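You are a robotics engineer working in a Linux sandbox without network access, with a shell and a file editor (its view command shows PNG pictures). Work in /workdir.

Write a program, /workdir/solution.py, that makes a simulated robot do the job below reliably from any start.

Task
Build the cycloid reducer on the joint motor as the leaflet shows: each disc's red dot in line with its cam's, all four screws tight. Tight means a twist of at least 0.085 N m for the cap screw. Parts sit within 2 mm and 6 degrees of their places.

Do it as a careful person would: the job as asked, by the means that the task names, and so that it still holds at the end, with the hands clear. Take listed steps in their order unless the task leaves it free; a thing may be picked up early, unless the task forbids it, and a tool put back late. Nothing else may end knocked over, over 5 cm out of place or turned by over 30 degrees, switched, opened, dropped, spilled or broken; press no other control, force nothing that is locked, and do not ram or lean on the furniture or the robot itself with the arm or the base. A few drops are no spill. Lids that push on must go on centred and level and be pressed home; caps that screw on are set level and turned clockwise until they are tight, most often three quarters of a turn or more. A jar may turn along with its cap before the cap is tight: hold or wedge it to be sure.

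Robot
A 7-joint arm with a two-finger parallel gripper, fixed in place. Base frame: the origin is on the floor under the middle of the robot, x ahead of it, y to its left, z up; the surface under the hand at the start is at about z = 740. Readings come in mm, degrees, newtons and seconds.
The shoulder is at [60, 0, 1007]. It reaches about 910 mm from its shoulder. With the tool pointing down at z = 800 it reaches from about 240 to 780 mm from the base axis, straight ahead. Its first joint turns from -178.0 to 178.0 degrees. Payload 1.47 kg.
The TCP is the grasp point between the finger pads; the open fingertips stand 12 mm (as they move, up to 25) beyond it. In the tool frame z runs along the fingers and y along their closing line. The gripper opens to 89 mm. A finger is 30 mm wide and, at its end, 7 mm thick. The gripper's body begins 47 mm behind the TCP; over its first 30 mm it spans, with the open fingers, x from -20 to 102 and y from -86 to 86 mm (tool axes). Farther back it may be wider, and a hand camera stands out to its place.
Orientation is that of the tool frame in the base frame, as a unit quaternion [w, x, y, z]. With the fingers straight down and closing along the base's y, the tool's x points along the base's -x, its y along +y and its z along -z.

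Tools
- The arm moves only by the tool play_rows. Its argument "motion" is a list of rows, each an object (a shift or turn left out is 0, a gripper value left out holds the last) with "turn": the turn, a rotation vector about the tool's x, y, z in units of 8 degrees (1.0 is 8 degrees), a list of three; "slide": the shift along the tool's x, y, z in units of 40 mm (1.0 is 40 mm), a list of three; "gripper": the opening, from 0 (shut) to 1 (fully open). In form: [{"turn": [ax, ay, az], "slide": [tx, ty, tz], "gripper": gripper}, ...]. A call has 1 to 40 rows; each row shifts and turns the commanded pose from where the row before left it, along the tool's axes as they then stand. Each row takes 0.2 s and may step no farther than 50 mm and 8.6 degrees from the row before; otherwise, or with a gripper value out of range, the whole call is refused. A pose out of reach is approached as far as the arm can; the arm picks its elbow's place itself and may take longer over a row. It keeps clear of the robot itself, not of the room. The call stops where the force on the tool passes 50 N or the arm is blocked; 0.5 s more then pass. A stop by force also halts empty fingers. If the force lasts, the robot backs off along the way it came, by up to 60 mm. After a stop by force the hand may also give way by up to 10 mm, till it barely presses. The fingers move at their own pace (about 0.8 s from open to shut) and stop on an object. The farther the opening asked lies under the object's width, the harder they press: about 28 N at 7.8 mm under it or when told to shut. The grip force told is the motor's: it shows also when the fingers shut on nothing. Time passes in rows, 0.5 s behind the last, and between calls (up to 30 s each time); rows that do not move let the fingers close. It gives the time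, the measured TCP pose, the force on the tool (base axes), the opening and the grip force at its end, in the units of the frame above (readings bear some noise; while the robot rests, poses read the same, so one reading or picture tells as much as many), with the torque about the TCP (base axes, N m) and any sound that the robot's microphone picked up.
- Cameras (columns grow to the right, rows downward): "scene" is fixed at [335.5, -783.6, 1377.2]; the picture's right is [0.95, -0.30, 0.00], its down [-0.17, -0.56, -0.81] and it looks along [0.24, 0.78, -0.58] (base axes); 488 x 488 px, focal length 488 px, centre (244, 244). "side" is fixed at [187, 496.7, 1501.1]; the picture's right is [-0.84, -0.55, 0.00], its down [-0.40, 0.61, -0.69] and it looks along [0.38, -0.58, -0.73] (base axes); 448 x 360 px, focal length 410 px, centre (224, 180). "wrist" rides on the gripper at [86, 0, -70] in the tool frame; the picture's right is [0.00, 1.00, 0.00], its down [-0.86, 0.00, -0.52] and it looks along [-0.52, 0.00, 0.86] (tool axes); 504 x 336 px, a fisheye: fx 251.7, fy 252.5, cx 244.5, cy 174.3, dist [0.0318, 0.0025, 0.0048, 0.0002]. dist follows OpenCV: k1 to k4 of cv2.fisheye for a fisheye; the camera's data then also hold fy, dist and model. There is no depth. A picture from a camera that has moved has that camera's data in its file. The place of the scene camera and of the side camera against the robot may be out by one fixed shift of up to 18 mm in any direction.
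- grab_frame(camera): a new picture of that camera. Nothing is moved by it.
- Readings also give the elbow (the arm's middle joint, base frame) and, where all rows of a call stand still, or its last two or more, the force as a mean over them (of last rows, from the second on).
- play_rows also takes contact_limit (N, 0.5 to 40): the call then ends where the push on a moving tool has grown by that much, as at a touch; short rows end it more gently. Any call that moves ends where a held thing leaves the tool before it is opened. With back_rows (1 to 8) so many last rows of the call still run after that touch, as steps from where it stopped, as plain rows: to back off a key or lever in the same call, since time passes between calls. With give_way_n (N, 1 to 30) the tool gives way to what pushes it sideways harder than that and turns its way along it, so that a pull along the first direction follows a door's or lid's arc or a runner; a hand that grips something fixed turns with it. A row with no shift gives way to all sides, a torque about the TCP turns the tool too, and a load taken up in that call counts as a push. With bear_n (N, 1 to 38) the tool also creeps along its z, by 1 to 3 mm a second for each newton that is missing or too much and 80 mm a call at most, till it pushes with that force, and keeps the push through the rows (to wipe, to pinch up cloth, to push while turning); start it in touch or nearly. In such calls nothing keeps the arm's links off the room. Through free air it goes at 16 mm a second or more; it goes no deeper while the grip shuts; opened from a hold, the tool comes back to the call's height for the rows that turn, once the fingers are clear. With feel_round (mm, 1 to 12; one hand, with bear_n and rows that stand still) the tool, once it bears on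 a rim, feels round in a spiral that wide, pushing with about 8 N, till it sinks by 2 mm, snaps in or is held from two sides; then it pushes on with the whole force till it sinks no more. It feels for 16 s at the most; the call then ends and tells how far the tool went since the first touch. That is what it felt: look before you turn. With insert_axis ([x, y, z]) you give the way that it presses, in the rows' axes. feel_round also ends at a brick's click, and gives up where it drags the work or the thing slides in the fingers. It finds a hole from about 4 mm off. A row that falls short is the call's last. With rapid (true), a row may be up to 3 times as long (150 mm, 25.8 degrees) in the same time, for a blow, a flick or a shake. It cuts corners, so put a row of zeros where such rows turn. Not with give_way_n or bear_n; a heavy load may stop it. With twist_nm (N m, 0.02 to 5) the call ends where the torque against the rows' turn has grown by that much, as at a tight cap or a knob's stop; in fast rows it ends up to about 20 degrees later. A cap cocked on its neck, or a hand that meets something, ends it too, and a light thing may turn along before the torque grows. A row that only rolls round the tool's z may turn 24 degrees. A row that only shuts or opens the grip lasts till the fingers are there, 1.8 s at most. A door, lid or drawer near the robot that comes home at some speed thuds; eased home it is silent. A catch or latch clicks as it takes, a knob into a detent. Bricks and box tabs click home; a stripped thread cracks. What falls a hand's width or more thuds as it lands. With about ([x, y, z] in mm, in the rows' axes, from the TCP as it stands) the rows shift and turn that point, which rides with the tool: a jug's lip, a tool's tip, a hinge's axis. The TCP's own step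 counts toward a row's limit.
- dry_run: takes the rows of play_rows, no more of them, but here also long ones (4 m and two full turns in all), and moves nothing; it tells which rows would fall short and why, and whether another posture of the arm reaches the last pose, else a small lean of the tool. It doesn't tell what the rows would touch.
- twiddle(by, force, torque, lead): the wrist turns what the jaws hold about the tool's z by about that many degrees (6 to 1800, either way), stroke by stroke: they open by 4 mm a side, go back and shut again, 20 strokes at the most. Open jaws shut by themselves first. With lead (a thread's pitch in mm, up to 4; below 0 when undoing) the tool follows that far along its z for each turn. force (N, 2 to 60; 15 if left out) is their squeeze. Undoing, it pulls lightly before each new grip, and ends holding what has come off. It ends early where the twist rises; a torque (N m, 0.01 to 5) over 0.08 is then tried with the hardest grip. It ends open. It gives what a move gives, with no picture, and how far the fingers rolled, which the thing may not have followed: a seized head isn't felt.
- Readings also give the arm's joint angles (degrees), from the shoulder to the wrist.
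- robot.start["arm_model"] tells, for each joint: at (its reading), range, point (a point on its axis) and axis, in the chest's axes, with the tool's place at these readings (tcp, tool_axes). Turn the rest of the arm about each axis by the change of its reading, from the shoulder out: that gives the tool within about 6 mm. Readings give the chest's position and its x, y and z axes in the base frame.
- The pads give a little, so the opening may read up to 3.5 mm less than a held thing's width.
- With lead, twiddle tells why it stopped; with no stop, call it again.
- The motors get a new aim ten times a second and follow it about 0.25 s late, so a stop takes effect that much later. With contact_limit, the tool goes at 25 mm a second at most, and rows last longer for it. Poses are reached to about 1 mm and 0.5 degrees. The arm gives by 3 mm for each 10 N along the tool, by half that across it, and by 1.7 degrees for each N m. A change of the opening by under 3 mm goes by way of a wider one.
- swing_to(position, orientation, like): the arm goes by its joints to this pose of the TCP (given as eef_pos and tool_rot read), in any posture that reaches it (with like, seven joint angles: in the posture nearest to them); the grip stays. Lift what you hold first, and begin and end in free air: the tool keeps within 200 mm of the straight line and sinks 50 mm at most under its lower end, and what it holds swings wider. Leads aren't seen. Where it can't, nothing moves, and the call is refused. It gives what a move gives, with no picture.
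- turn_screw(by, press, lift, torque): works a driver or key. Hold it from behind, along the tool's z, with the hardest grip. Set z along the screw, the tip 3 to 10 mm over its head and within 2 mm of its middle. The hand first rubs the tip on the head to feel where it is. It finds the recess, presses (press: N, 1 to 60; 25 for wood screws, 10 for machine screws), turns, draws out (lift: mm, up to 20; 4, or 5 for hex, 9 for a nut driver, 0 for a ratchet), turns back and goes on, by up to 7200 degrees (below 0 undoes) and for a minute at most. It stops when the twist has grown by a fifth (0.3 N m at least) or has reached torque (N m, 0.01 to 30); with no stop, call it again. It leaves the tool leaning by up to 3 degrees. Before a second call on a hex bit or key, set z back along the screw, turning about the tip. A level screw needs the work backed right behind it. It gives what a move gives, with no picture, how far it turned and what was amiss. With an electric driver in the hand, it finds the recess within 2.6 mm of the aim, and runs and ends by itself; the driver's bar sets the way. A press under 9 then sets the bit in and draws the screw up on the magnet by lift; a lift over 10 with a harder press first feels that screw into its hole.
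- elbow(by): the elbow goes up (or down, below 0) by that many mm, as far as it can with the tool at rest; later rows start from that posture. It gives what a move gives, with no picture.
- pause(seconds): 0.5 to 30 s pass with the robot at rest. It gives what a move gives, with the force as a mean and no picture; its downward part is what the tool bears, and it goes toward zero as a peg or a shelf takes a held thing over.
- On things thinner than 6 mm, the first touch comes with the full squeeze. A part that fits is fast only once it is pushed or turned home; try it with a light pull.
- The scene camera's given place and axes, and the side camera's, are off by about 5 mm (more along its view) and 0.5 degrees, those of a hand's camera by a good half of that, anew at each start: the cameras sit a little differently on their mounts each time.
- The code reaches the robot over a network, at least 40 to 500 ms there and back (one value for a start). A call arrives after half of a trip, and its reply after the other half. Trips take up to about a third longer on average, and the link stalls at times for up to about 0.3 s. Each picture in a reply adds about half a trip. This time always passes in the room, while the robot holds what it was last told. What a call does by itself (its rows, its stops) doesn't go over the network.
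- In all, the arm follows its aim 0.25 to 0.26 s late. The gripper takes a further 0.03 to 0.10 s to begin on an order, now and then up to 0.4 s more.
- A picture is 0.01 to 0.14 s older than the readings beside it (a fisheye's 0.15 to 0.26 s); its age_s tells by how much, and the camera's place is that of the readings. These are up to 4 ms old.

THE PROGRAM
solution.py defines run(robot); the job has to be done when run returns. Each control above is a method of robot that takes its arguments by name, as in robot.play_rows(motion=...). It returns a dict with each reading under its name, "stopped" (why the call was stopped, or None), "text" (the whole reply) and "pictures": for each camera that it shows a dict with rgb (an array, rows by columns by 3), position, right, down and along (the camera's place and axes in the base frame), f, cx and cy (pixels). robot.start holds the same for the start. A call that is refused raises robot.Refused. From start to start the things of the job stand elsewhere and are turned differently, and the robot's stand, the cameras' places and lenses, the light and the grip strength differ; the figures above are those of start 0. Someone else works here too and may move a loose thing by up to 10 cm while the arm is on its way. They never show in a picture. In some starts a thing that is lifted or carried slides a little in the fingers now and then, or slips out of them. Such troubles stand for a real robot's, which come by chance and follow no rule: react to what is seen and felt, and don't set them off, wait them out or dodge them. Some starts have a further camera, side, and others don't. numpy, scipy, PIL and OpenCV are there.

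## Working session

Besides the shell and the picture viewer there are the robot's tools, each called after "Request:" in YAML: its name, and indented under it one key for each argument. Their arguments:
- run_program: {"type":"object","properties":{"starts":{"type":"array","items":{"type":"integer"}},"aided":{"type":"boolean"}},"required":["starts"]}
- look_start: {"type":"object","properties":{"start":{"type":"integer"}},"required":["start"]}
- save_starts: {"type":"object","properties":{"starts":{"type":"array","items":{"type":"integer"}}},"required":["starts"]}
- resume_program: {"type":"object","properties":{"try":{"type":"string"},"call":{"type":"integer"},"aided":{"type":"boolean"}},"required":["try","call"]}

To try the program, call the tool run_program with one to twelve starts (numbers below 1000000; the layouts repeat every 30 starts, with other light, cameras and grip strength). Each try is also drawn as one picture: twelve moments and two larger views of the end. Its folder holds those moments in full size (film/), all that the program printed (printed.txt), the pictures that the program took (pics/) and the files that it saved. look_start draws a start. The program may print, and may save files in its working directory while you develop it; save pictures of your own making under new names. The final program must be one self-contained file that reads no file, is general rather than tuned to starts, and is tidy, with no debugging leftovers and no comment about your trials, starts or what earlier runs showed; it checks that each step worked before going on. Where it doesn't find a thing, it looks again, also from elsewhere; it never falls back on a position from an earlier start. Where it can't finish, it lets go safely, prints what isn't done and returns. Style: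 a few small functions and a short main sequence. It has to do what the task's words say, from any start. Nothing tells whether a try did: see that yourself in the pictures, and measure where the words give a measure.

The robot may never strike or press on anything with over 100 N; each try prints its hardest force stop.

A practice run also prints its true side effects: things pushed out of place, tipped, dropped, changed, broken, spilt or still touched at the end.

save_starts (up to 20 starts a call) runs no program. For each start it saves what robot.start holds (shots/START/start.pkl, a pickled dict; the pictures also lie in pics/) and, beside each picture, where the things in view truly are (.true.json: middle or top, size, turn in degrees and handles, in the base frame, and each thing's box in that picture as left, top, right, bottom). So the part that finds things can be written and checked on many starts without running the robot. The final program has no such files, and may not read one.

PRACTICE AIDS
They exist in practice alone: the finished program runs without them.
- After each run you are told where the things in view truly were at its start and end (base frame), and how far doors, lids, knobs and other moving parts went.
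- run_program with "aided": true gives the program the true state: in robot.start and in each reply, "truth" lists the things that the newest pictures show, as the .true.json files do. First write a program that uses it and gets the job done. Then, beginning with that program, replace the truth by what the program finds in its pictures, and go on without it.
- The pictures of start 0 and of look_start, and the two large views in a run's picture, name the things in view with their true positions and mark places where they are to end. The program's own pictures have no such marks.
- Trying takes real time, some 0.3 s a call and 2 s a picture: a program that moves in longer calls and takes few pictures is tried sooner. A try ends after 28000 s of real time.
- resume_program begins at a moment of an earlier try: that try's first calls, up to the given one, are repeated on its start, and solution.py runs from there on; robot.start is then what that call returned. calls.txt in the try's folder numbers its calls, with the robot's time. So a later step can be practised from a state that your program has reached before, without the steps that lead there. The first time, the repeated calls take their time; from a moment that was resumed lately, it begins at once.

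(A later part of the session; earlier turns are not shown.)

Request:
run_program:
  starts: [91,93,94,96,98,100,105,129,121,122,127,147]
  aided: true

```text
start 91: the program ran to its end; ended at 1895 s after 900 calls; force stops 0; side effects: none; picture: runs/020_start91/film.png
truly, at the start (base frame, mm): brass cam middle [175.0, 600.0, 745.0], turned 102.0 degrees; cycloid disc middle [233.0, 267.0, 745.0], turned -40.0 degrees; black cam middle [282.0, 680.0, 745.0], turned 156.0 degrees; cycloid disc middle [-31.0, 533.0, 745.0], turned 120.0 degrees; steel roller middle [359.0, 556.0, 762.0], turned -152.0 degrees; steel roller middle [332.0, 250.0, 762.0], turned 133.0 degrees; steel roller middle [279.0, 316.0, 762.0], turned -149.0 degrees; steel roller middle [109.0, 398.0, 762.0], turned -28.0 degrees; steel roller middle [223.0, 634.0, 762.0], turned 170.0 degrees; steel roller middle [251.0, 437.0, 762.0], turned -81.0 degrees; steel roller middle [109.0, 634.0, 762.0], turned -17.0 degrees; steel roller middle [484.0, 421.0, 762.0], turned -155.0 degrees; output flange middle [607.0, 65.0, 767.0], turned -16.0 degrees; ball bearing middle [425.0, 494.0, 745.0], turned 97.0 degrees; reducer cover middle [533.0, 312.0, 767.0], turned -44.0 degrees; cap screw middle [503.0, 125.0, 772.0], turned -45.0 degrees
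truly, at the end (base frame, mm): 
Trying again: the roller slipped out of the fingers.
Trying again: the roller slipped out of the fingers.
Trying again: the grip missed the lying roller.
The reducer is built.

start 93: the program ran to its end; ended at 1485 s after 730 calls; force stops 0; side effects: none; picture: runs/020_start93/film.png
truly, at the start (base frame, mm): brass cam middle [311.0, 683.0, 745.0], turned 114.0 degrees; cycloid disc middle [413.0, 563.0, 745.0], turned -114.0 degrees; black cam middle [403.0, 743.0, 745.0], turned 37.0 degrees; cycloid disc middle [172.0, 706.0, 745.0], turned 79.0 degrees; steel roller middle [429.0, 282.0, 762.0], turned -144.0 degrees; steel roller middle [389.0, 336.0, 762.0], turned 179.0 degrees; steel roller middle [401.0, 268.0, 762.0], turned -121.0 degrees; steel roller middle [329.0, 346.0, 762.0], turned -146.0 degrees; steel roller middle [343.0, 306.0, 762.0], turned 132.0 degrees; steel roller middle [337.0, 650.0, 762.0], turned -69.0 degrees; steel roller middle [491.0, 325.0, 762.0], turned 162.0 degrees; steel roller middle [245.0, 618.0, 762.0], turned -123.0 degrees; output flange middle [479.0, 214.0, 767.0], turned 74.0 degrees; ball bearing middle [602.0, 519.0, 745.0], turned 87.0 degrees; reducer cover middle [600.0, 350.0, 767.0], turned 111.0 degrees; cap screw middle [609.0, 161.0, 772.0], turned -45.0 degrees
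truly, at the end (base frame, mm): brass cam middle [444.0, 414.0, 807.0], turned -45.0 degrees; cycloid disc middle [444.0, 415.0, 807.0], turned -45.0 degrees; black cam middle [442.0, 417.0, 818.0], turned -45.0 degrees; cycloid disc middle [443.0, 416.0, 818.0], turned 135.0 degrees; steel roller middle [468.0, 440.0, 814.0], turned -50.0 degrees; steel roller middle [443.0, 451.0, 814.0], turned 128.0 degrees; steel roller middle [418.0, 390.0, 814.0], turned -27.0 degrees; steel roller middle [408.0, 415.0, 814.0], turned -117.0 degrees; steel roller middle [468.0, 390.0, 814.0], turned 127.0 degrees; steel roller middle [478.0, 415.0, 814.0], turned -59.0 degrees; steel roller middle [443.0, 380.0, 814.0], turned -158.0 degrees; steel roller middle [418.0, 440.0, 814.0], turned -148.0 degrees; output flange middle [443.0, 415.0, 831.0], turned 136.0 degrees; ball bearing middle [444.0, 415.0, 840.0], turned 104.0 degrees; reducer cover middle [444.0, 415.0, 829.0], turned 135.0 degrees; cap screw middle [443.0, 468.0, 827.0], turned 55.0 degrees
Not finished: a screw does not get tight. Not done: tightening the screws

start 94: the program ran to its end; ended at 1903 s after 747 calls; force stops 0; side effects: none; picture: runs/020_start94/film.png
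truly, at the start (base frame, mm): brass cam middle [439.0, 204.0, 745.0], turned -11.0 degrees; cycloid disc middle [636.0, 144.0, 745.0], turned -166.0 degrees; black cam middle [527.0, 12.0, 745.0], turned 7.0 degrees; cycloid disc middle [457.0, -45.0, 745.0], turned 26.0 degrees; steel roller middle [502.0, 235.0, 766.0], turned 91.0 degrees; steel roller middle [756.0, 164.0, 762.0], turned 25.0 degrees; steel roller middle [605.0, 306.0, 762.0], turned 123.0 degrees; steel roller middle [626.0, 40.0, 762.0], turned 121.0 degrees; steel roller middle [463.0, 267.0, 762.0], turned 107.0 degrees; steel roller middle [678.0, 260.0, 762.0], turned -108.0 degrees; steel roller middle [599.0, 258.0, 762.0], turned 95.0 degrees; steel roller middle [702.0, 73.0, 762.0], turned 114.0 degrees; output flange middle [552.0, -219.0, 767.0], turned -73.0 degrees; ball bearing middle [444.0, -240.0, 745.0], turned 34.0 degrees; reducer cover middle [678.0, -213.0, 767.0], turned 32.0 degrees; cap screw middle [544.0, -367.0, 772.0], turned -90.0 degrees
truly, at the end (base frame, mm): brass cam middle [607.0, -72.0, 807.0], turned -90.0 degrees; cycloid disc middle [607.0, -71.0, 807.0], turned -90.0 degrees; black cam middle [607.0, -68.0, 818.0], turned -90.0 degrees; cycloid disc middle [608.0, -69.0, 818.0], turned 90.0 degrees; steel roller middle [582.0, -95.0, 814.0], turned -13.0 degrees; steel roller middle [632.0, -95.0, 814.0], turned 70.0 degrees; steel roller middle [572.0, -70.0, 814.0], turned 3.0 degrees; steel roller middle [607.0, -35.0, 814.0], turned 71.0 degrees; steel roller middle [632.0, -45.0, 814.0], turned 32.0 degrees; steel roller middle [582.0, -46.0, 814.0], turned -83.0 degrees; steel roller middle [607.0, -105.0, 814.0], turned 65.0 degrees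; steel roller middle [642.0, -70.0, 814.0], turned 14.0 degrees; output flange middle [607.0, -70.0, 831.0], turned -91.0 degrees; ball bearing middle [608.0, -70.0, 840.0], turned 56.0 degrees; reducer cover middle [608.0, -70.0, 829.0], turned 0.0 degrees; cap screw middle [570.0, -33.0, 823.0], turned 13.0 degrees
Trying again: the grip missed the disc.
The reducer is built.

start 96: the program ran to its end; ended at 1063 s after 758 calls; force stops 0; side effects: none; picture: runs/020_start96/film.png
truly, at the start (base frame, mm): brass cam middle [264.0, 279.0, 745.0], turned -38.0 degrees; cycloid disc middle [-15.0, 605.0, 745.0], turned 6.0 degrees; black cam middle [528.0, 293.0, 745.0], turned -59.0 degrees; cycloid disc middle [211.0, 571.0, 745.0], turned -138.0 degrees; steel roller middle [259.0, 510.0, 762.0], turned 155.0 degrees; steel roller middle [244.0, 344.0, 762.0], turned 76.0 degrees; steel roller middle [455.0, 325.0, 762.0], turned 159.0 degrees; steel roller middle [303.0, 484.0, 762.0], turned -63.0 degrees; steel roller middle [314.0, 719.0, 762.0], turned -67.0 degrees; steel roller middle [278.0, 317.0, 762.0], turned -152.0 degrees; steel roller middle [267.0, 650.0, 762.0], turned 29.0 degrees; steel roller middle [370.0, 461.0, 762.0], turned 175.0 degrees; output flange middle [340.0, 234.0, 767.0], turned 4.0 degrees; ball bearing middle [412.0, 295.0, 745.0], turned -145.0 degrees; reducer cover middle [492.0, 409.0, 767.0], turned -58.0 degrees; cap screw middle [503.0, 125.0, 772.0], turned -45.0 degrees
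truly, at the end (base frame, mm): brass cam middle [338.0, 378.0, 807.0], turned -45.0 degrees; cycloid disc middle [337.0, 381.0, 818.0], turned 135.0 degrees; black cam middle [336.0, 381.0, 818.0], turned -46.0 degrees; cycloid disc middle [338.0, 379.0, 807.0], turned -45.0 degrees; steel roller middle [372.0, 380.0, 814.0], turned 175.0 degrees; steel roller middle [313.0, 355.0, 814.0], turned 30.0 degrees; steel roller middle [337.0, 345.0, 814.0], turned 119.0 degrees; steel roller middle [362.0, 355.0, 814.0], turned -87.0 degrees; steel roller middle [337.0, 415.0, 814.0], turned -127.0 degrees; steel roller middle [362.0, 405.0, 814.0], turned -65.0 degrees; steel roller middle [312.0, 404.0, 814.0], turned 6.0 degrees; steel roller middle [302.0, 380.0, 814.0], turned -155.0 degrees; output flange middle [488.0, 208.0, 763.0], turned -163.0 degrees; ball bearing middle [412.0, 295.0, 745.0], turned -145.0 degrees; reducer cover middle [492.0, 409.0, 767.0], turned -58.0 degrees; cap screw middle [503.0, 125.0, 772.0], turned -45.0 degrees
Trying again: the flange slipped out of the fingers.
Trying again: the fingers did not get down beside the flange.
Trying again: the grip missed the flange.
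Trying again: the grip missed the flange.
Trying again: the grip missed the flange.
Trying again: the grip missed the flange.
Not finished: the flange could not be fitted. Not done: flange, bearing, cover, screw, screw, screw, screw, tightening the screws

start 98: the program ran to its end; ended at 1036 s after 626 calls; force stops 0; side effects: none; picture: runs/020_start98/film.png
truly, at the start (base frame, mm): brass cam middle [781.0, -93.0, 745.0], turned 150.0 degrees; cycloid disc middle [646.0, 174.0, 745.0], turned -28.0 degrees; black cam middle [711.0, 30.0, 745.0], turned 24.0 degrees; cycloid disc middle [799.0, 249.0, 745.0], turned -179.0 degrees; steel roller middle [446.0, 223.0, 762.0], turned 85.0 degrees; steel roller middle [587.0, 256.0, 762.0], turned -172.0 degrees; steel roller middle [451.0, -143.0, 762.0], turned -153.0 degrees; steel roller middle [710.0, -58.0, 762.0], turned -160.0 degrees; steel roller middle [437.0, 72.0, 762.0], turned -164.0 degrees; steel roller middle [426.0, 104.0, 762.0], turned -15.0 degrees; steel roller middle [746.0, 42.0, 762.0], turned 11.0 degrees; steel roller middle [440.0, 176.0, 762.0], turned -155.0 degrees; output flange middle [486.0, -93.0, 767.0], turned 0.0 degrees; ball bearing middle [487.0, -2.0, 745.0], turned 12.0 degrees; reducer cover middle [701.0, -202.0, 767.0], turned -14.0 degrees; cap screw middle [544.0, -367.0, 772.0], turned -90.0 degrees
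truly, at the end (base frame, mm): brass cam middle [607.0, -72.0, 807.0], turned -90.0 degrees; cycloid disc middle [607.0, -70.0, 818.0], turned 91.0 degrees; black cam middle [607.0, -68.0, 818.0], turned -90.0 degrees; cycloid disc middle [607.0, -71.0, 807.0], turned -90.0 degrees; steel roller middle [632.0, -95.0, 814.0], turned 100.0 degrees; steel roller middle [589.0, -30.0, 808.0], turned 143.0 degrees; steel roller middle [642.0, -70.0, 814.0], turned 138.0 degrees; steel roller middle [607.0, -35.0, 814.0], turned -150.0 degrees; steel roller middle [521.0, 11.0, 746.0], turned 67.0 degrees; steel roller middle [632.0, -45.0, 814.0], turned -80.0 degrees; steel roller middle [572.0, -70.0, 814.0], turned -79.0 degrees; steel roller middle [607.0, -105.0, 814.0], turned -173.0 degrees; output flange middle [486.0, -93.0, 767.0], turned 0.0 degrees; ball bearing middle [487.0, -2.0, 745.0], turned 12.0 degrees; reducer cover middle [701.0, -202.0, 767.0], turned -14.0 degrees; cap screw middle [544.0, -367.0, 772.0], turned -90.0 degrees
Trying again: the disc slipped out of the fingers.
Trying again: the roller slipped out of the fingers.
Not finished: no roller was found. Not done: roller, flange, bearing, cover, screw, screw, screw, screw, tightening the screws

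start 100: the program ran to its end; ended at 1894 s after 978 calls; force stops 0; side effects: none; picture: runs/020_start100/film.png
truly, at the start (base frame, mm): brass cam middle [536.0, -114.0, 745.0], turned -82.0 degrees; cycloid disc middle [825.0, 124.0, 745.0], turned 43.0 degrees; black cam middle [684.0, 40.0, 745.0], turned 59.0 degrees; cycloid disc middle [789.0, 251.0, 745.0], turned 157.0 degrees; steel roller middle [548.0, 22.0, 746.0], turned 0.0 degrees; steel roller middle [513.0, 265.0, 762.0], turned -105.0 degrees; steel roller middle [693.0, 151.0, 762.0], turned 6.0 degrees; steel roller middle [707.0, 239.0, 762.0], turned 116.0 degrees; steel roller middle [541.0, -47.0, 762.0], turned -108.0 degrees; steel roller middle [798.0, -161.0, 762.0], turned -105.0 degrees; steel roller middle [513.0, 20.0, 762.0], turned 151.0 degrees; steel roller middle [492.0, 190.0, 762.0], turned -171.0 degrees; output flange middle [596.0, -205.0, 767.0], turned 114.0 degrees; ball bearing middle [502.0, -248.0, 745.0], turned 113.0 degrees; reducer cover middle [716.0, -200.0, 767.0], turned -75.0 degrees; cap screw middle [594.0, -367.0, 772.0], turned -90.0 degrees
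truly, at the end (base frame, mm): brass cam middle [657.0, -72.0, 807.0], turned -90.0 degrees; cycloid disc middle [657.0, -71.0, 807.0], turned -90.0 degrees; black cam middle [657.0, -68.0, 818.0], turned -92.0 degrees; cycloid disc middle [657.0, -69.0, 818.0], turned 89.0 degrees; steel roller middle [632.0, -95.0, 814.0], turned -125.0 degrees; steel roller middle [622.0, -70.0, 814.0], turned 135.0 degrees; steel roller middle [682.0, -95.0, 814.0], turned 40.0 degrees; steel roller middle [657.0, -35.0, 814.0], turned 97.0 degrees; steel roller middle [632.0, -46.0, 814.0], turned -82.0 degrees; steel roller middle [692.0, -70.0, 814.0], turned 173.0 degrees; steel roller middle [657.0, -105.0, 814.0], turned 151.0 degrees; steel roller middle [682.0, -45.0, 814.0], turned 124.0 degrees; output flange middle [657.0, -70.0, 831.0], turned 87.0 degrees; ball bearing middle [658.0, -70.0, 840.0], turned 136.0 degrees; reducer cover middle [658.0, -70.0, 829.0], turned -90.0 degrees; cap screw middle [620.0, -33.0, 823.0], turned -29.0 degrees
Trying again: the screw did not go in.
The reducer is built.

start 105: the program ran to its end; ended at 2499 s after 1336 calls; force stops 0; side effects: none; picture: runs/020_start105/film.png
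truly, at the start (base frame, mm): brass cam middle [462.0, 295.0, 745.0], turned 52.0 degrees; cycloid disc middle [749.0, 135.0, 745.0], turned -136.0 degrees; black cam middle [764.0, -188.0, 745.0], turned -97.0 degrees; cycloid disc middle [641.0, 68.0, 745.0], turned -62.0 degrees; steel roller middle [647.0, 235.0, 762.0], turned -131.0 degrees; steel roller middle [586.0, 306.0, 762.0], turned -125.0 degrees; steel roller middle [408.0, -39.0, 762.0], turned -84.0 degrees; steel roller middle [734.0, 3.0, 762.0], turned -153.0 degrees; steel roller middle [771.0, -14.0, 762.0], turned -54.0 degrees; steel roller middle [647.0, -221.0, 762.0], turned -21.0 degrees; steel roller middle [624.0, 0.0, 762.0], turned 53.0 degrees; steel roller middle [459.0, 57.0, 762.0], turned -39.0 degrees; output flange middle [497.0, -28.0, 767.0], turned 46.0 degrees; ball bearing middle [534.0, -209.0, 745.0], turned 130.0 degrees; reducer cover middle [704.0, -310.0, 767.0], turned -99.0 degrees; cap screw middle [544.0, -367.0, 772.0], turned -90.0 degrees
truly, at the end (base frame, mm): cycloid disc middle [607.0, -69.0, 818.0], turned 91.0 degrees; black cam middle [607.0, -68.0, 818.0], turned -90.0 degrees; cycloid disc middle [607.0, -71.0, 807.0], turned -91.0 degrees; steel roller middle [642.0, -70.0, 814.0], turned 122.0 degrees; steel roller middle [632.0, -46.0, 814.0], turned -119.0 degrees; steel roller middle [582.0, -95.0, 814.0], turned -17.0 degrees; steel roller middle [582.0, -45.0, 814.0], turned -54.0 degrees; steel roller middle [607.0, -105.0, 814.0], turned -1.0 degrees; steel roller middle [607.0, -35.0, 814.0], turned -50.0 degrees; output flange middle [607.0, -70.0, 831.0], turned 1.0 degrees; ball bearing middle [607.0, -70.0, 840.0], turned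 143.0 degrees; reducer cover middle [607.0, -70.0, 829.0], turned -90.0 degrees; cap screw middle [550.0, -331.0, 776.0], turned -32.0 degrees; cap screw middle [644.0, -33.0, 827.0], turned -5.0 degrees; cap screw middle [570.0, -33.0, 827.0], turned 31.0 degrees; cap screw middle [644.0, -108.0, 827.0], turned 26.0 degrees
Trying again: the disc slipped out of the fingers.
Trying again: the disc slipped out of the fingers.
Trying again: the lying roller slipped out of the fingers.
Trying again: the lying roller slipped out of the fingers.
Trying again: the screw slipped out of the fingers.
Not finished: no screw was found. Not done: screw, tightening the screws

start 129: the program ran to its end; ended at 1658 s after 648 calls; force stops 0; side effects: none; picture: runs/020_start129/film.png
truly, at the start (base frame, mm): brass cam middle [499.0, 423.0, 745.0], turned -70.0 degrees; cycloid disc middle [-10.0, 562.0, 745.0], turned -52.0 degrees; black cam middle [327.0, 218.0, 745.0], turned -123.0 degrees; cycloid disc middle [114.0, 609.0, 745.0], turned -3.0 degrees; steel roller middle [119.0, 750.0, 762.0], turned 132.0 degrees; steel roller middle [275.0, 479.0, 762.0], turned 14.0 degrees; steel roller middle [261.0, 301.0, 762.0], turned -104.0 degrees; steel roller middle [303.0, 277.0, 762.0], turned -53.0 degrees; steel roller middle [235.0, 405.0, 762.0], turned -22.0 degrees; steel roller middle [208.0, 365.0, 762.0], turned -47.0 degrees; steel roller middle [256.0, 207.0, 762.0], turned -60.0 degrees; steel roller middle [243.0, 570.0, 762.0], turned 155.0 degrees; output flange middle [398.0, 178.0, 767.0], turned 36.0 degrees; ball bearing middle [312.0, 592.0, 745.0], turned -22.0 degrees; reducer cover middle [496.0, 255.0, 767.0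], turned -17.0 degrees; cap screw middle [503.0, 125.0, 772.0], turned -45.0 degrees
truly, at the end (base frame, mm): brass cam middle [339.0, 379.0, 807.0], turned -44.0 degrees; cycloid disc middle [337.0, 380.0, 818.0], turned 135.0 degrees; black cam middle [336.0, 381.0, 818.0], turned -45.0 degrees; cycloid disc middle [338.0, 379.0, 807.0], turned -46.0 degrees; steel roller middle [337.0, 345.0, 814.0], turned 41.0 degrees; steel roller middle [312.0, 404.0, 814.0], turned -21.0 degrees; steel roller middle [362.0, 405.0, 814.0], turned -49.0 degrees; steel roller middle [372.0, 380.0, 814.0], turned -3.0 degrees; steel roller middle [312.0, 355.0, 814.0], turned -27.0 degrees; steel roller middle [302.0, 380.0, 814.0], turned -28.0 degrees; steel roller middle [337.0, 415.0, 814.0], turned -150.0 degrees; steel roller middle [362.0, 355.0, 814.0], turned 128.0 degrees; output flange middle [337.0, 380.0, 831.0], turned 44.0 degrees; ball bearing middle [338.0, 380.0, 840.0], turned -37.0 degrees; reducer cover middle [338.0, 379.0, 829.0], turned 45.0 degrees; cap screw middle [337.0, 433.0, 823.0], turned 28.0 degrees
The reducer is built.

start 121: the program ran to its end; ended at 740 s after 480 calls; force stops 0; side effects: none; picture: runs/020_start121/film.png
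truly, at the start (base frame, mm): brass cam middle [175.0, 600.0, 745.0], turned 102.0 degrees; cycloid disc middle [232.0, 267.0, 745.0], turned -40.0 degrees; black cam middle [282.0, 680.0, 745.0], turned 156.0 degrees; cycloid disc middle [-32.0, 533.0, 745.0], turned 120.0 degrees; steel roller middle [359.0, 556.0, 762.0], turned -152.0 degrees; steel roller middle [332.0, 250.0, 762.0], turned 133.0 degrees; steel roller middle [279.0, 316.0, 762.0], turned -149.0 degrees; steel roller middle [109.0, 398.0, 762.0], turned -28.0 degrees; steel roller middle [222.0, 634.0, 762.0], turned 170.0 degrees; steel roller middle [251.0, 438.0, 762.0], turned -81.0 degrees; steel roller middle [109.0, 634.0, 762.0], turned -17.0 degrees; steel roller middle [484.0, 421.0, 762.0], turned -155.0 degrees; output flange middle [607.0, 65.0, 767.0], turned -16.0 degrees; ball bearing middle [425.0, 494.0, 745.0], turned 97.0 degrees; reducer cover middle [533.0, 312.0, 767.0], turned -44.0 degrees; cap screw middle [503.0, 125.0, 772.0], turned -45.0 degrees
truly, at the end (base frame, mm): brass cam middle [339.0, 379.0, 807.0], turned -43.0 degrees; cycloid disc middle [279.0, 219.0, 745.0], turned -49.0 degrees; black cam middle [333.0, 380.0, 832.0], turned -45.0 degrees; cycloid disc middle [338.0, 380.0, 807.0], turned -44.0 degrees; steel roller middle [359.0, 556.0, 762.0], turned -152.0 degrees; steel roller middle [332.0, 250.0, 762.0], turned 133.0 degrees; steel roller middle [279.0, 316.0, 762.0], turned -149.0 degrees; steel roller middle [109.0, 398.0, 762.0], turned -28.0 degrees; steel roller middle [222.0, 634.0, 762.0], turned 170.0 degrees; steel roller middle [251.0, 438.0, 762.0], turned -81.0 degrees; steel roller middle [109.0, 634.0, 762.0], turned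 -17.0 degrees; steel roller middle [484.0, 421.0, 762.0], turned -155.0 degrees; output flange middle [607.0, 65.0, 767.0], turned -16.0 degrees; ball bearing middle [425.0, 494.0, 745.0], turned 97.0 degrees; reducer cover middle [533.0, 312.0, 767.0], turned -44.0 degrees; cap screw middle [503.0, 125.0, 772.0], turned -45.0 degrees
Trying again: the grip missed the disc.
Trying again: the black cam did not go in.
Trying again: the black cam slipped out of the fingers.
Not finished: no black cam was found. Not done: black cam, disc, roller, roller, roller, roller, roller, roller, roller, roller, flange, bearing, cover, screw, screw, screw, screw, tightening the screws

start 122: the program ran to its end; ended at 1097 s after 690 calls; force stops 0; side effects: none; picture: runs/020_start122/film.png
truly, at the start (base frame, mm): brass cam middle [550.0, 217.0, 745.0], turned 31.0 degrees; cycloid disc middle [343.0, 713.0, 745.0], turned 24.0 degrees; black cam middle [281.0, 204.0, 745.0], turned -57.0 degrees; cycloid disc middle [479.0, 546.0, 745.0], turned 7.0 degrees; steel roller middle [495.0, 359.0, 762.0], turned -43.0 degrees; steel roller middle [239.0, 380.0, 762.0], turned -149.0 degrees; steel roller middle [541.0, 433.0, 762.0], turned -40.0 degrees; steel roller middle [297.0, 344.0, 762.0], turned 119.0 degrees; steel roller middle [498.0, 463.0, 762.0], turned 121.0 degrees; steel roller middle [501.0, 298.0, 762.0], turned -134.0 degrees; steel roller middle [583.0, 495.0, 762.0], turned 8.0 degrees; steel roller middle [550.0, 579.0, 762.0], turned -177.0 degrees; output flange middle [571.0, 276.0, 767.0], turned -88.0 degrees; ball bearing middle [352.0, 201.0, 745.0], turned 6.0 degrees; reducer cover middle [506.0, 74.0, 767.0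], turned 3.0 degrees; cap screw middle [344.0, 33.0, 772.0], turned -90.0 degrees
truly, at the end (base frame, mm): cycloid disc middle [407.0, 331.0, 818.0], turned 90.0 degrees; black cam middle [407.0, 332.0, 818.0], turned -90.0 degrees; cycloid disc middle [407.0, 329.0, 807.0], turned -90.0 degrees; steel roller middle [495.0, 359.0, 762.0], turned -43.0 degrees; steel roller middle [432.0, 305.0, 814.0], turned -164.0 degrees; steel roller middle [407.0, 365.0, 814.0], turned -79.0 degrees; steel roller middle [407.0, 295.0, 814.0], turned 89.0 degrees; steel roller middle [442.0, 330.0, 814.0], turned 162.0 degrees; steel roller middle [372.0, 330.0, 814.0], turned -44.0 degrees; steel roller middle [432.0, 355.0, 814.0], turned -67.0 degrees; steel roller middle [382.0, 355.0, 814.0], turned 169.0 degrees; output flange middle [571.0, 276.0, 767.0], turned -88.0 degrees; ball bearing middle [352.0, 201.0, 745.0], turned 6.0 degrees; reducer cover middle [506.0, 74.0, 767.0], turned 3.0 degrees; cap screw middle [344.0, 33.0, 772.0], turned -90.0 degrees; cap screw middle [344.0, 77.0, 772.0], turned -90.0 degrees
Not finished: no roller was found. Not done: roller, flange, bearing, cover, screw, screw, screw, screw, tightening the screws

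start 127: the program ran to its end; ended at 1510 s after 696 calls; force stops 0; side effects: none; picture: runs/020_start127/film.png
truly, at the start (base frame, mm): brass cam middle [384.0, 160.0, 745.0], turned -94.0 degrees; cycloid disc middle [637.0, -161.0, 745.0], turned -33.0 degrees; black cam middle [538.0, -277.0, 745.0], turned 76.0 degrees; cycloid disc middle [400.0, 296.0, 745.0], turned 121.0 degrees; steel roller middle [597.0, 16.0, 746.0], turned 167.0 degrees; steel roller middle [582.0, 56.0, 746.0], turned 16.0 degrees; steel roller middle [379.0, 46.0, 762.0], turned 77.0 degrees; steel roller middle [491.0, 264.0, 762.0], turned -59.0 degrees; steel roller middle [573.0, 309.0, 762.0], turned 79.0 degrees; steel roller middle [640.0, 94.0, 762.0], turned 7.0 degrees; steel roller middle [576.0, 212.0, 762.0], turned -146.0 degrees; steel roller middle [658.0, 138.0, 762.0], turned -148.0 degrees; output flange middle [416.0, -220.0, 767.0], turned -146.0 degrees; ball bearing middle [433.0, -451.0, 745.0], turned 25.0 degrees; reducer cover middle [414.0, -56.0, 767.0], turned 4.0 degrees; cap screw middle [494.0, -367.0, 772.0], turned -90.0 degrees
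truly, at the end (base frame, mm): brass cam middle [557.0, -72.0, 807.0], turned -90.0 degrees; cycloid disc middle [557.0, -70.0, 807.0], turned -89.0 degrees; black cam middle [557.0, -68.0, 818.0], turned -90.0 degrees; cycloid disc middle [557.0, -69.0, 818.0], turned 89.0 degrees; steel roller middle [532.0, -95.0, 814.0], turned -107.0 degrees; steel roller middle [582.0, -45.0, 814.0], turned -15.0 degrees; steel roller middle [582.0, -95.0, 814.0], turned 112.0 degrees; steel roller middle [522.0, -70.0, 814.0], turned -178.0 degrees; steel roller middle [557.0, -35.0, 814.0], turned 50.0 degrees; steel roller middle [532.0, -45.0, 814.0], turned 41.0 degrees; steel roller middle [592.0, -70.0, 814.0], turned 104.0 degrees; steel roller middle [557.0, -105.0, 814.0], turned -158.0 degrees; output flange middle [557.0, -70.0, 831.0], turned -93.0 degrees; ball bearing middle [557.0, -70.0, 840.0], turned 68.0 degrees; reducer cover middle [557.0, -69.0, 829.0], turned 0.0 degrees; cap screw middle [594.0, -108.0, 823.0], turned -1.0 degrees
The reducer is built.

start 147: the program ran to its end; ended at 1739 s after 742 calls; force stops 0; side effects: none; picture: runs/020_start147/film.png
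truly, at the start (base frame, mm): brass cam middle [209.0, 505.0, 745.0], turned 36.0 degrees; cycloid disc middle [80.0, 659.0, 745.0], turned -72.0 degrees; black cam middle [300.0, 620.0, 745.0], turned 159.0 degrees; cycloid disc middle [427.0, 519.0, 745.0], turned 63.0 degrees; steel roller middle [280.0, 495.0, 762.0], turned 5.0 degrees; steel roller middle [384.0, 468.0, 762.0], turned 68.0 degrees; steel roller middle [254.0, 442.0, 762.0], turned 160.0 degrees; steel roller middle [106.0, 364.0, 762.0], turned -51.0 degrees; steel roller middle [265.0, 686.0, 762.0], turned -94.0 degrees; steel roller middle [267.0, 225.0, 762.0], turned -83.0 degrees; steel roller middle [192.0, 315.0, 762.0], turned 128.0 degrees; steel roller middle [229.0, 234.0, 762.0], turned 99.0 degrees; output flange middle [486.0, 453.0, 767.0], turned 180.0 degrees; ball bearing middle [653.0, 281.0, 745.0], turned -58.0 degrees; reducer cover middle [472.0, 281.0, 767.0], turned 60.0 degrees; cap screw middle [503.0, 125.0, 772.0], turned -45.0 degrees
truly, at the end (base frame, mm): brass cam middle [338.0, 379.0, 807.0], turned -45.0 degrees; cycloid disc middle [336.0, 380.0, 818.0], turned 135.0 degrees; black cam middle [336.0, 381.0, 818.0], turned -45.0 degrees; cycloid disc middle [338.0, 379.0, 807.0], turned -45.0 degrees; steel roller middle [312.0, 404.0, 814.0], turned -20.0 degrees; steel roller middle [372.0, 380.0, 814.0], turned 98.0 degrees; steel roller middle [362.0, 405.0, 814.0], turned 171.0 degrees; steel roller middle [337.0, 345.0, 814.0], turned -122.0 degrees; steel roller middle [302.0, 380.0, 814.0], turned -64.0 degrees; steel roller middle [312.0, 355.0, 814.0], turned 2.0 degrees; steel roller middle [362.0, 355.0, 814.0], turned 103.0 degrees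; steel roller middle [337.0, 415.0, 814.0], turned 52.0 degrees; output flange middle [337.0, 380.0, 831.0], turned -135.0 degrees; ball bearing middle [337.0, 379.0, 840.0], turned -128.0 degrees; reducer cover middle [336.0, 380.0, 829.0], turned 45.0 degrees; cap screw middle [337.0, 433.0, 823.0], turned 43.0 degrees
Trying again: the bearing slipped out of the fingers.
The reducer is built.
```

```bash
cd /workdir; grep -n "twiddle\|!" runs/020_start93/log.txt | cut -c1-330 | tail -14; tail -22 runs/020_start93/log.txt | cut -c1-250; echo; grep -n "twiddle" runs/020_start129/log.txt | cut -c1-330 | tail -20
```

```text
234: 891.9 #635     twiddle {'by': 720, 'force': 20, 'torque': 0.12, 'lead': 0.3} [496.0 415.8 871.1] F [0.8 0.2 0.6] w 15.8 720.0 
245: 964.1 #659     twiddle {'by': 720, 'force': 20, 'torque': 0.12, 'lead': 0.3} [390.7 414.8 872.7] F [-0.5 -1.1 -0.6] w 16.3 720.0 
256:1037.0 #683     twiddle {'by': 720, 'force': 20, 'torque': 0.12, 'lead': 0.3} [443.4 468.1 871.0] F [-0.1 0.1 -0.7] w 15.6 720.0 
267:1109.3 #707     twiddle {'by': 720, 'force': 20, 'torque': 0.12, 'lead': 0.3} [443.1 362.7 873.4] F [0.5 0.7 0.3] w 17.0 720.0 
270:1162.5 #717     twiddle {'by': 1800, 'force': 20, 'torque': 0.12, 'lead': 0.3} [496.1 415.0 870.5] F [-0.2 -0.5 0.2] w 15.5 1160.0 
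271:1223.8 #718     twiddle {'by': 1800, 'force': 20, 'torque': 0.12, 'lead': 0.3} [495.3 414.7 871.7] F [0.2 -0.4 -0.5] w 16.2 640.0 
272:1284.5 #719     twiddle {'by': 1800, 'force': 20, 'torque': 0.12, 'lead': 0.3} [495.0 414.1 872.8] F [-0.7 0.1 0.0] w 15.8 591.0 
273:1344.0 #720     twiddle {'by': 1800, 'force': 20, 'torque': 0.12, 'lead': 0.3} [496.5 415.9 872.0] F [1.0 0.1 0.8] w 14.8 528.0 
274:1408.9 #721     twiddle {'by': 1800, 'force': 20, 'torque': 0.12, 'lead': 0.3} [495.4 414.5 872.3] F [0.3 -0.3 -0.3] w 15.2 911.0 
1037.0 #682   sink True [-0.1 -0.1 -1.2] rel 76
1037.0 #683     twiddle {'by': 720, 'force': 20, 'torque': 0.12, 'lead': 0.3} [443.4 468.1 871.0] F [-0.1 0.1 -0.7] w 15.6 720.0 
1076.4 #684 FIT screw
1080.9 #688   round [578.2 192.1] shot 109 scr[0.0 0.0]1.7
1084.2 #691   find screw [577.6 191.3] 0.0 shot 111 true [-134.6 276.7 827.0] 55.0 0 (799.0 855.0)
1084.2 #691   pose [577.6 191.3 816.9] rel -0 t 0 risk 0.00
1088.1 #695     free [577.4 191.9 828.5] F [0.3 0.6 -1.0]
1092.6 #699     free [577.7 192.0 817.3] F [-0.8 0.0 -0.2]
1095.0 #700   held (screw [-0.4 0.0 77.2] -19.8 0) w 9.7 [38.0 27.0 -19.0 108.0 12.0 46.0 -8.0]
1099.6 #703     free [443.8 361.5 922.0] F [-0.3 -0.2 -0.6]
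1103.0 #706     touch [443.5 361.5 874.3] F [0.5 -1.0 0.1]
1109.3 #706   sink True [0.6 -0.7 -0.9] rel 75
1109.3 #707     twiddle {'by': 720, 'force': 20, 'torque': 0.12, 'lead': 0.3} [443.1 362.7 873.4] F [0.5 0.7 0.3] w 17.0 720.0 
1150.6 #708 FIT screw
1160.2 #715     free [495.7 415.6 872.2] F [0.7 0.5 0.0]
1162.5 #717     twiddle {'by': 1800, 'force': 20, 'torque': 0.12, 'lead': 0.3} [496.1 415.0 870.5] F [-0.2 -0.5 0.2] w 15.5 1160.0 
1223.8 #718     twiddle {'by': 1800, 'force': 20, 'torque': 0.12, 'lead': 0.3} [495.3 414.7 871.7] F [0.2 -0.4 -0.5] w 16.2 640.0 
1284.5 #719     twiddle {'by': 1800, 'force': 20, 'torque': 0.12, 'lead': 0.3} [495.0 414.1 872.8] F [-0.7 0.1 0.0] w 15.8 591.0 
1344.0 #720     twiddle {'by': 1800, 'force': 20, 'torque': 0.12, 'lead': 0.3} [496.5 415.9 872.0] F [1.0 0.1 0.8] w 14.8 528.0 
1408.9 #721     twiddle {'by': 1800, 'force': 20, 'torque': 0.12, 'lead': 0.3} [495.4 414.5 872.3] F [0.3 -0.3 -0.3] w 15.2 911.0 
1480.2 #726     free [495.5 415.6 893.6] F [0.2 0.5 0.7]
1484.9 #730 END

184: 868.6 #525     twiddle {'by': 720, 'force': 20, 'torque': 0.12, 'lead': 0.3} [390.0 380.5 871.5] F [0.5 0.0 -0.4] w 15.2 720.0 
195: 944.0 #546     twiddle {'by': 720, 'force': 20, 'torque': 0.12, 'lead': 0.3} [284.3 379.8 875.0] F [-0.8 -0.9 0.1] w 16.3 720.0 
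206:1020.2 #568     twiddle {'by': 720, 'force': 20, 'torque': 0.12, 'lead': 0.3} [337.5 432.4 870.4] F [-1.0 0.1 0.3] w 15.1 720.0 
217:1099.0 #592     twiddle {'by': 720, 'force': 20, 'torque': 0.12, 'lead': 0.3} [337.9 326.1 870.7] F [0.5 0.4 0.2] w 16.3 720.0 
220:1153.2 #602     twiddle {'by': 1800, 'force': 20, 'torque': 0.12, 'lead': 0.3} [390.1 379.8 872.8] F [-0.1 -0.6 -0.3] w 14.8 1130.0 
221:1212.4 #603     twiddle {'by': 1800, 'force': 20, 'torque': 0.12, 'lead': 0.3} [390.3 380.1 871.7] F [-0.5 0.0 0.5] w 14.8 312.0 the twist at the wrist rose to the torque asked for
224:1265.8 #616     twiddle {'by': 1800, 'force': 20, 'torque': 0.12, 'lead': 0.3} [284.1 380.1 870.9] F [0.0 0.3 0.7] w 16.4 1130.0 
225:1325.5 #617     twiddle {'by': 1800, 'force': 20, 'torque': 0.12, 'lead': 0.3} [283.9 380.0 871.5] F [0.7 0.8 -0.9] w 15.8 524.0 the twist at the wrist rose to the torque asked for
228:1400.4 #628     twiddle {'by': 1800, 'force': 20, 'torque': 0.12, 'lead': 0.3} [337.2 433.0 870.2] F [-0.3 -1.1 1.3] w 15.7 1130.0 
229:1460.6 #629     twiddle {'by': 1800, 'force': 20, 'torque': 0.12, 'lead': 0.3} [337.4 433.4 871.7] F [-0.2 0.0 0.1] w 16.1 601.0 
230:1521.3 #630     twiddle {'by': 1800, 'force': 20, 'torque': 0.12, 'lead': 0.3} [337.9 433.7 871.7] F [-0.1 0.4 0.1] w 16.1 11.0 the twist at the wrist rose to the torque asked for
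233:1557.2 #642     twiddle {'by': 1800, 'force': 20, 'torque': 0.12, 'lead': 0.3} [337.1 327.0 870.5] F [1.1 -0.3 1.1] w 15.7 1130.0 
234:1616.8 #643     twiddle {'by': 1800, 'force': 20, 'torque': 0.12, 'lead': 0.3} [337.3 326.8 871.6] F [-0.2 0.4 -0.2] w 15.9 286.0 the twist at the wrist rose to the torque asked for
```

```bash
cd /workdir && sed -n '5,200p' runs/020_start121/log.txt | grep -v chart | cut -c1-200 | head -90
```

```text
  98.3 #58   unwind [63.0 -15.0 0.0 122.0 0.0 73.0 0.0]
 101.8 #62   round [175.5 599.0] shot 27 bra[-1.5 1.5]3.8 rol[43.5 33.0]1.8
 105.2 #65   find brass_cam [174.9 599.9] 104.0 shot 29 true [0.1 0.1 745.0] 102.0 0 (740.0 750.0)
 105.2 #65   pose [174.9 599.9 767.0] rel 5 t 0 risk 0.00
 109.6 #69     free [175.7 600.8 780.5] F [0.0 -0.1 0.1]
 114.8 #74     free [175.6 600.0 767.3] F [0.2 0.3 0.2]
 117.4 #75   held (brass_cam [-0.3 -0.0 27.3] 20.0 0) w 20.2 [71.0 42.0 10.0 92.0 -10.0 47.0 1.0]
 123.2 #78     free [339.9 376.4 860.6] F [-0.1 -0.9 -0.5]
 126.1 #80     touch [338.5 378.2 829.2] F [0.1 -0.3 0.2]
 130.7 #80   sink True [-0.5 0.2 -0.1] rel -119
 137.8 #85   seated [-0.0 -0.3] -47.9 shot 30 true [-0.8 -0.3 807.0] -46.0 0 (802.0 812.0)
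 146.4 #93     free [339.2 378.8 830.0] F [-0.8 -0.4 -0.6]
 156.7 #100   seated [0.5 -1.2] -40.3 shot 31 true [0.2 -0.3 807.0] -43.0 0 (802.0 812.0)
 165.3 #108     free [338.5 377.1 828.6] F [-0.1 -0.3 -0.2]
 176.1 #115   seated [-0.0 -0.1] -49.8 shot 32 true [-0.8 -0.3 807.0] -48.0 0 (802.0 812.0)
 185.0 #123     free [338.6 378.0 829.8] F [-0.5 -0.5 -0.1]
 195.4 #130   seated [0.8 -0.3] -46.5 shot 33 true [0.2 -0.3 807.0] -44.0 0 (802.0 812.0)
 196.6 #131 FIT brass_cam
 200.5 #136   round [232.5 267.5] shot 34 dis[1.5 0.0]2.5 rol[45.0 46.5]1.8 rol[-52.5 -7.5]1.1 rol[-61.5 1.5]1.0
 204.8 #139   find disc [233.3 266.6] -40.5 shot 36 true [-1.3 0.4 745.0] -40.0 0 (740.0 750.0)
 204.8 #139   pose [233.3 266.6 762.9] rel -59 t 0 risk 0.00
 208.7 #143     free [232.4 267.1 776.5] F [-0.5 -0.1 0.3]
 213.8 #148     free [233.5 267.6 762.8] F [-0.5 0.4 -0.9]
 217.4 #150 ! pick Mishap('the grip missed the disc')
 221.0 #152   unwind [55.0 -15.0 1.0 122.0 0.0 73.0 -0.0]
 254.0 #190 sweep 55.5
 277.4 #194   round [-33.0 534.5] shot 56 dis[0.0 0.0]2.1
 280.5 #197   find disc [-31.5 534.2] 119.9 shot 58 true [-0.5 -1.2 745.0] 120.0 0 (740.0 750.0)
 280.5 #197   pose [-31.5 534.2 762.9] rel 7 t 0 risk 0.00
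 284.4 #201     free [-32.4 533.7 774.3] F [0.4 -0.7 -0.9]
 289.3 #206     free [-31.1 535.7 762.6] F [0.1 -0.6 0.5]
 291.8 #208   held (disc [-1.7 1.4 23.1] 12.1 0) w 59.2 [86.0 32.0 14.0 111.0 -12.0 39.0 0.0]
 298.3 #211     free [340.9 378.5 837.8] F [0.3 -0.4 -1.9]
 304.1 #216     touch [339.9 377.3 825.3] F [0.1 1.1 -1.3]
 306.5 #216   sink True [-1.0 -0.4 0.2] rel -111
 306.5 #217     play_rows {'bear_n': 7, 'give_way_n': 1, 'insert_axis': [-0.9776476513168457, 0.21024313121989008, -0.001701660809802336]} [339.4 378.9 825.9] F [3.6 -5.6 -0.1] w 59.2  
 319.7 #226   seated [0.2 0.2] -45.3 shot 60 true [-1.8 1.7 807.0] -45.0 0 (802.0 812.0)
 328.4 #234     free [342.0 378.0 825.6] F [-0.3 0.5 0.0]
 331.4 #237     play_rows {'bear_n': 7, 'give_way_n': 1, 'insert_axis': [-0.9791339904608498, 0.20321490925281696, 0.0005739177488286632]} [340.1 377.6 826.0] F [5.1 -5.6 1.1] w 59.5  
 345.0 #246   seated [0.2 -0.1] -44.0 shot 61 true [-0.8 1.7 807.0] -44.0 0 (802.0 812.0)
 346.4 #247 FIT disc
 351.1 #252   round [280.5 678.5] shot 62 bla[0.0 3.0]2.3 rol[-55.5 -40.5]1.7
 354.6 #255   find black_cam [281.8 680.2] -24.9 shot 64 true [0.2 -0.2 745.0] 156.0 0 (740.0 750.0)
 354.6 #255   pose [283.2 685.1 770.0] rel 3 t 15 risk 0.00
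 358.4 #259     free [281.9 685.3 783.6] F [0.0 -0.7 -0.7]
 363.4 #264     free [282.3 684.6 770.7] F [0.0 0.2 0.6]
 365.7 #265   held (black_cam [-12.3 0.0 28.6] -100.0 15) w 19.9 [73.0 53.0 -1.0 75.0 2.0 36.0 -5.0]
 365.7 #265   pose [264.8 553.4 770.8] rel -10 t 15 risk 0.00
 370.1 #269     free [263.3 554.9 781.4] F [0.7 0.5 0.2]
 373.0 #270     touch [264.5 554.7 771.1] F [0.6 -0.4 1.5]
 377.1 #272   set down [262.5 549.5]
 382.4 #277   round [262.5 549.5] shot 65 bla[-1.5 3.0]2.3
 385.5 #280   find black_cam [262.4 550.4] -38.1 shot 67 true [-0.4 0.6 745.0] 142.0 0 (740.0 750.0)
 385.5 #280   pose [262.4 550.4 767.0] rel 42 t 0 risk 0.00
 390.0 #284     free [263.2 549.7 777.4] F [-0.1 -0.1 0.3]
 395.1 #289     free [262.7 550.7 767.7] F [-0.3 0.3 0.2]
 397.8 #290   held (black_cam [-0.2 -0.0 27.5] -149.8 0) w 19.9 [70.0 37.0 -0.0 99.0 1.0 44.0 -42.0]
 404.6 #293     free [336.6 381.0 862.8] F [-0.1 0.0 -0.6]
 409.8 #298     touch [335.6 381.0 846.4] F [1.1 0.0 0.8]
 412.7 #299     play_rows {'bear_n': 9, 'give_way_n': 1.5, 'insert_axis': [0.006332194351194933, -0.00488506407649003, 0.9999680192204486]} [335.5 380.9 846.2] F [0.2 -1.1 8.2] w 19.9  
 414.4 #300     play_rows {'bear_n': 10, 'feel_round': 3, 'insert_axis': [0.006332194351194933, -0.00488506407649003, 0.9999680192204486]} [336.2 379.6 846.0] F [-0.2 -0.8 0.3] w 19.9  stopped in row 
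 423.1 #301     touch [336.2 379.7 846.0] F [0.4 0.0 1.0]
 424.2 #302     play_rows {'bear_n': 9, 'give_way_n': 1.5, 'insert_axis': [0.006332194351194933, -0.00488506407649003, 0.9999680192204486]} [336.0 379.7 845.9] F [-0.2 -0.7 7.9] w 19.9  
 426.0 #303     play_rows {'bear_n': 10, 'feel_round': 3, 'insert_axis': [0.006332194351194933, -0.00488506407649003, 0.9999680192204486]} [336.1 378.7 845.9] F [-0.4 0.8 1.1] w 19.9  stopped in row 3
 434.8 #303   sink False [0.0 -2.2 6.0] rel -128
 437.9 #307     free [335.4 381.4 860.7] F [-0.1 -0.9 -0.2]
 441.5 #310     touch [335.9 381.1 852.8] F [-0.1 -0.5 -1.0]
 443.6 #311     play_rows {'bear_n': 9, 'give_way_n': 1.5, 'insert_axis': [0.0008685584831046368, -0.005591595395839526, 0.9999839897053804]} [335.9 381.0 846.2] F [-3.4 -2.1 10.2] w 19.9  
 445.3 #312     touch [336.0 380.9 846.2] F [0.8 0.7 0.6]
 446.5 #313     play_rows {'bear_n': 9, 'give_way_n': 1.5, 'insert_axis': [0.0008685584831046368, -0.005591595395839526, 0.9999839897053804]} [335.9 381.0 846.1] F [-0.8 0.2 8.3] w 19.9  
 448.2 #314     play_rows {'bear_n': 10, 'feel_round': 3, 'insert_axis': [0.0008685584831046368, -0.005591595395839526, 0.9999839897053804]} [336.0 379.6 845.9] F [-0.2 -1.1 1.0] w 19.9  stopped in ro
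 457.1 #314   sink False [-0.1 -1.3 6.0] rel -126
 459.9 #318     free [336.4 381.4 861.6] F [-1.1 -1.0 -0.3]
 464.9 #323     touch [336.3 380.9 846.3] F [-0.4 0.8 0.1]
 467.6 #324     play_rows {'bear_n': 9, 'give_way_n': 1.5, 'insert_axis': [0.001261573588127213, 0.0015514756012467786, 0.9999980006757716]} [336.2 380.8 846.1] F [-1.3 -0.1 8.9] w 19.9  
 469.4 #325     play_rows {'bear_n': 10, 'feel_round': 3, 'insert_axis': [0.001261573588127213, 0.0015514756012467786, 0.9999980006757716]} [335.9 379.7 845.8] F [0.0 -0.3 0.2] w 19.9  stopped in row 
 477.4 #326     touch [336.2 379.9 845.9] F [0.1 -0.2 0.6]
 478.5 #327     play_rows {'bear_n': 9, 'give_way_n': 1.5, 'insert_axis': [0.001261573588127213, 0.0015514756012467786, 0.9999980006757716]} [336.3 380.0 845.8] F [0.5 -0.6 7.9] w 19.9  
 480.3 #328     play_rows {'bear_n': 10, 'feel_round': 3, 'insert_axis': [0.001261573588127213, 0.0015514756012467786, 0.9999980006757716]} [336.0 378.7 845.9] F [-0.1 -0.7 0.8] w 19.9  stopped in row
 489.0 #328   sink False [-0.1 -2.2 6.0] rel -132
 492.1 #332     free [336.0 380.7 861.9] F [0.1 0.8 0.3]
 494.8 #334     touch [335.9 380.9 852.2] F [0.2 0.6 -1.7]
 496.8 #335     play_rows {'bear_n': 9, 'give_way_n': 1.5, 'insert_axis': [0.0038021406792051304, -0.005054187004919181, 0.9999799992599726]} [336.1 380.4 846.4] F [-2.6 -2.2 8.9] w 19.9  
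 498.6 #336     touch [336.4 380.5 846.5] F [-1.2 -0.4 1.3]
 499.7 #337     play_rows {'bear_n': 9, 'give_way_n': 1.5, 'insert_axis': [0.0038021406792051304, -0.005054187004919181, 0.9999799992599726]} [336.1 380.4 846.4] F [-0.6 -1.8 7.8] w 19.9  
 501.5 #338     play_rows {'bear_n': 10, 'feel_round': 3, 'insert_axis': [0.0038021406792051304, -0.005054187004919181, 0.9999799992599726]} [335.8 379.1 846.1] F [-0.6 0.3 1.0] w 19.9  stopped in row
 509.4 #338   sink False [-0.3 -1.8 6.2] rel -123
 512.5 #342     touch [337.3 381.0 863.1] F [-0.4 0.0 0.4]
 514.7 #343     touch [337.2 381.0 863.0] F [-0.1 0.8 -0.3]
 515.9 #344     play_rows {'bear_n': 10, 'feel_round': 3, 'insert_axis': [0.00021206998309442125, -0.0028209309071993757, 0.9999959986795643]} [336.4 380.0 853.0] F [0.3 -0.4 -0.7] w 19.9  stopped in 
```

```bash
cd /workdir && tail -22 runs/020_start93/calls.txt | cut -c1-420; ls runs/020_start93; grep -h "sink" runs/020_*/log.txt | awk '{print $4,$7}' | tr -d ']' | awk '{b=($2<-3)?"<-3":($2<-1.5)?"-3..-1.5":($2<1.5)?"ok":($2<3)?"1.5..3":">3"; c[$1" "b]++} END{for(k in c)print k,c[k]}'; grep "sink False" runs/020_*/log.txt | cut -c1-120
```

```text
709 1156.2 s play_rows
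710 1157.0 s play_rows
711 1157.8 s play_rows
712 1158.6 s play_rows
713 1159.4 s play_rows
714 1160.2 s play_rows
715 1161.5 s play_rows
716 1162.5 s play_rows
717 1223.8 s twiddle
718 1284.5 s twiddle
719 1344.0 s twiddle
720 1408.9 s twiddle
721 1476.1 s twiddle
722 1477.1 s play_rows
723 1478.7 s play_rows
724 1479.4 s play_rows
725 1480.2 s play_rows
726 1481.0 s play_rows
727 1482.0 s play_rows
728 1483.2 s play_rows
729 1484.1 s play_rows
730 1484.9 s play_rows
calls.txt
film
film.png
log.txt
pics
printed.txt
shots.pkl
solution.py
True 1.5..3 1
False >3 5
False <-3 3
True -3..-1.5 7
True ok 179
runs/020_start100/log.txt:1110.6 #802   sink False [-0.9 -1.4 -3.8] rel 75
runs/020_start100/log.txt:1123.6 #808   sink False [-0.8 -0.5 -4.1] rel 75
runs/020_start100/log.txt:1140.8 #818   sink False [-0.1 -0.2 -5.9] rel -5
runs/020_start121/log.txt: 434.8 #303   sink False [0.0 -2.2 6.0] rel -128
runs/020_start121/log.txt: 457.1 #314   sink False [-0.1 -1.3 6.0] rel -126
runs/020_start121/log.txt: 489.0 #328   sink False [-0.1 -2.2 6.0] rel -132
runs/020_start121/log.txt: 509.4 #338   sink False [-0.3 -1.8 6.2] rel -123
runs/020_start121/log.txt: 546.8 #352   sink False [0.2 -2.8 5.9] rel -135
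```

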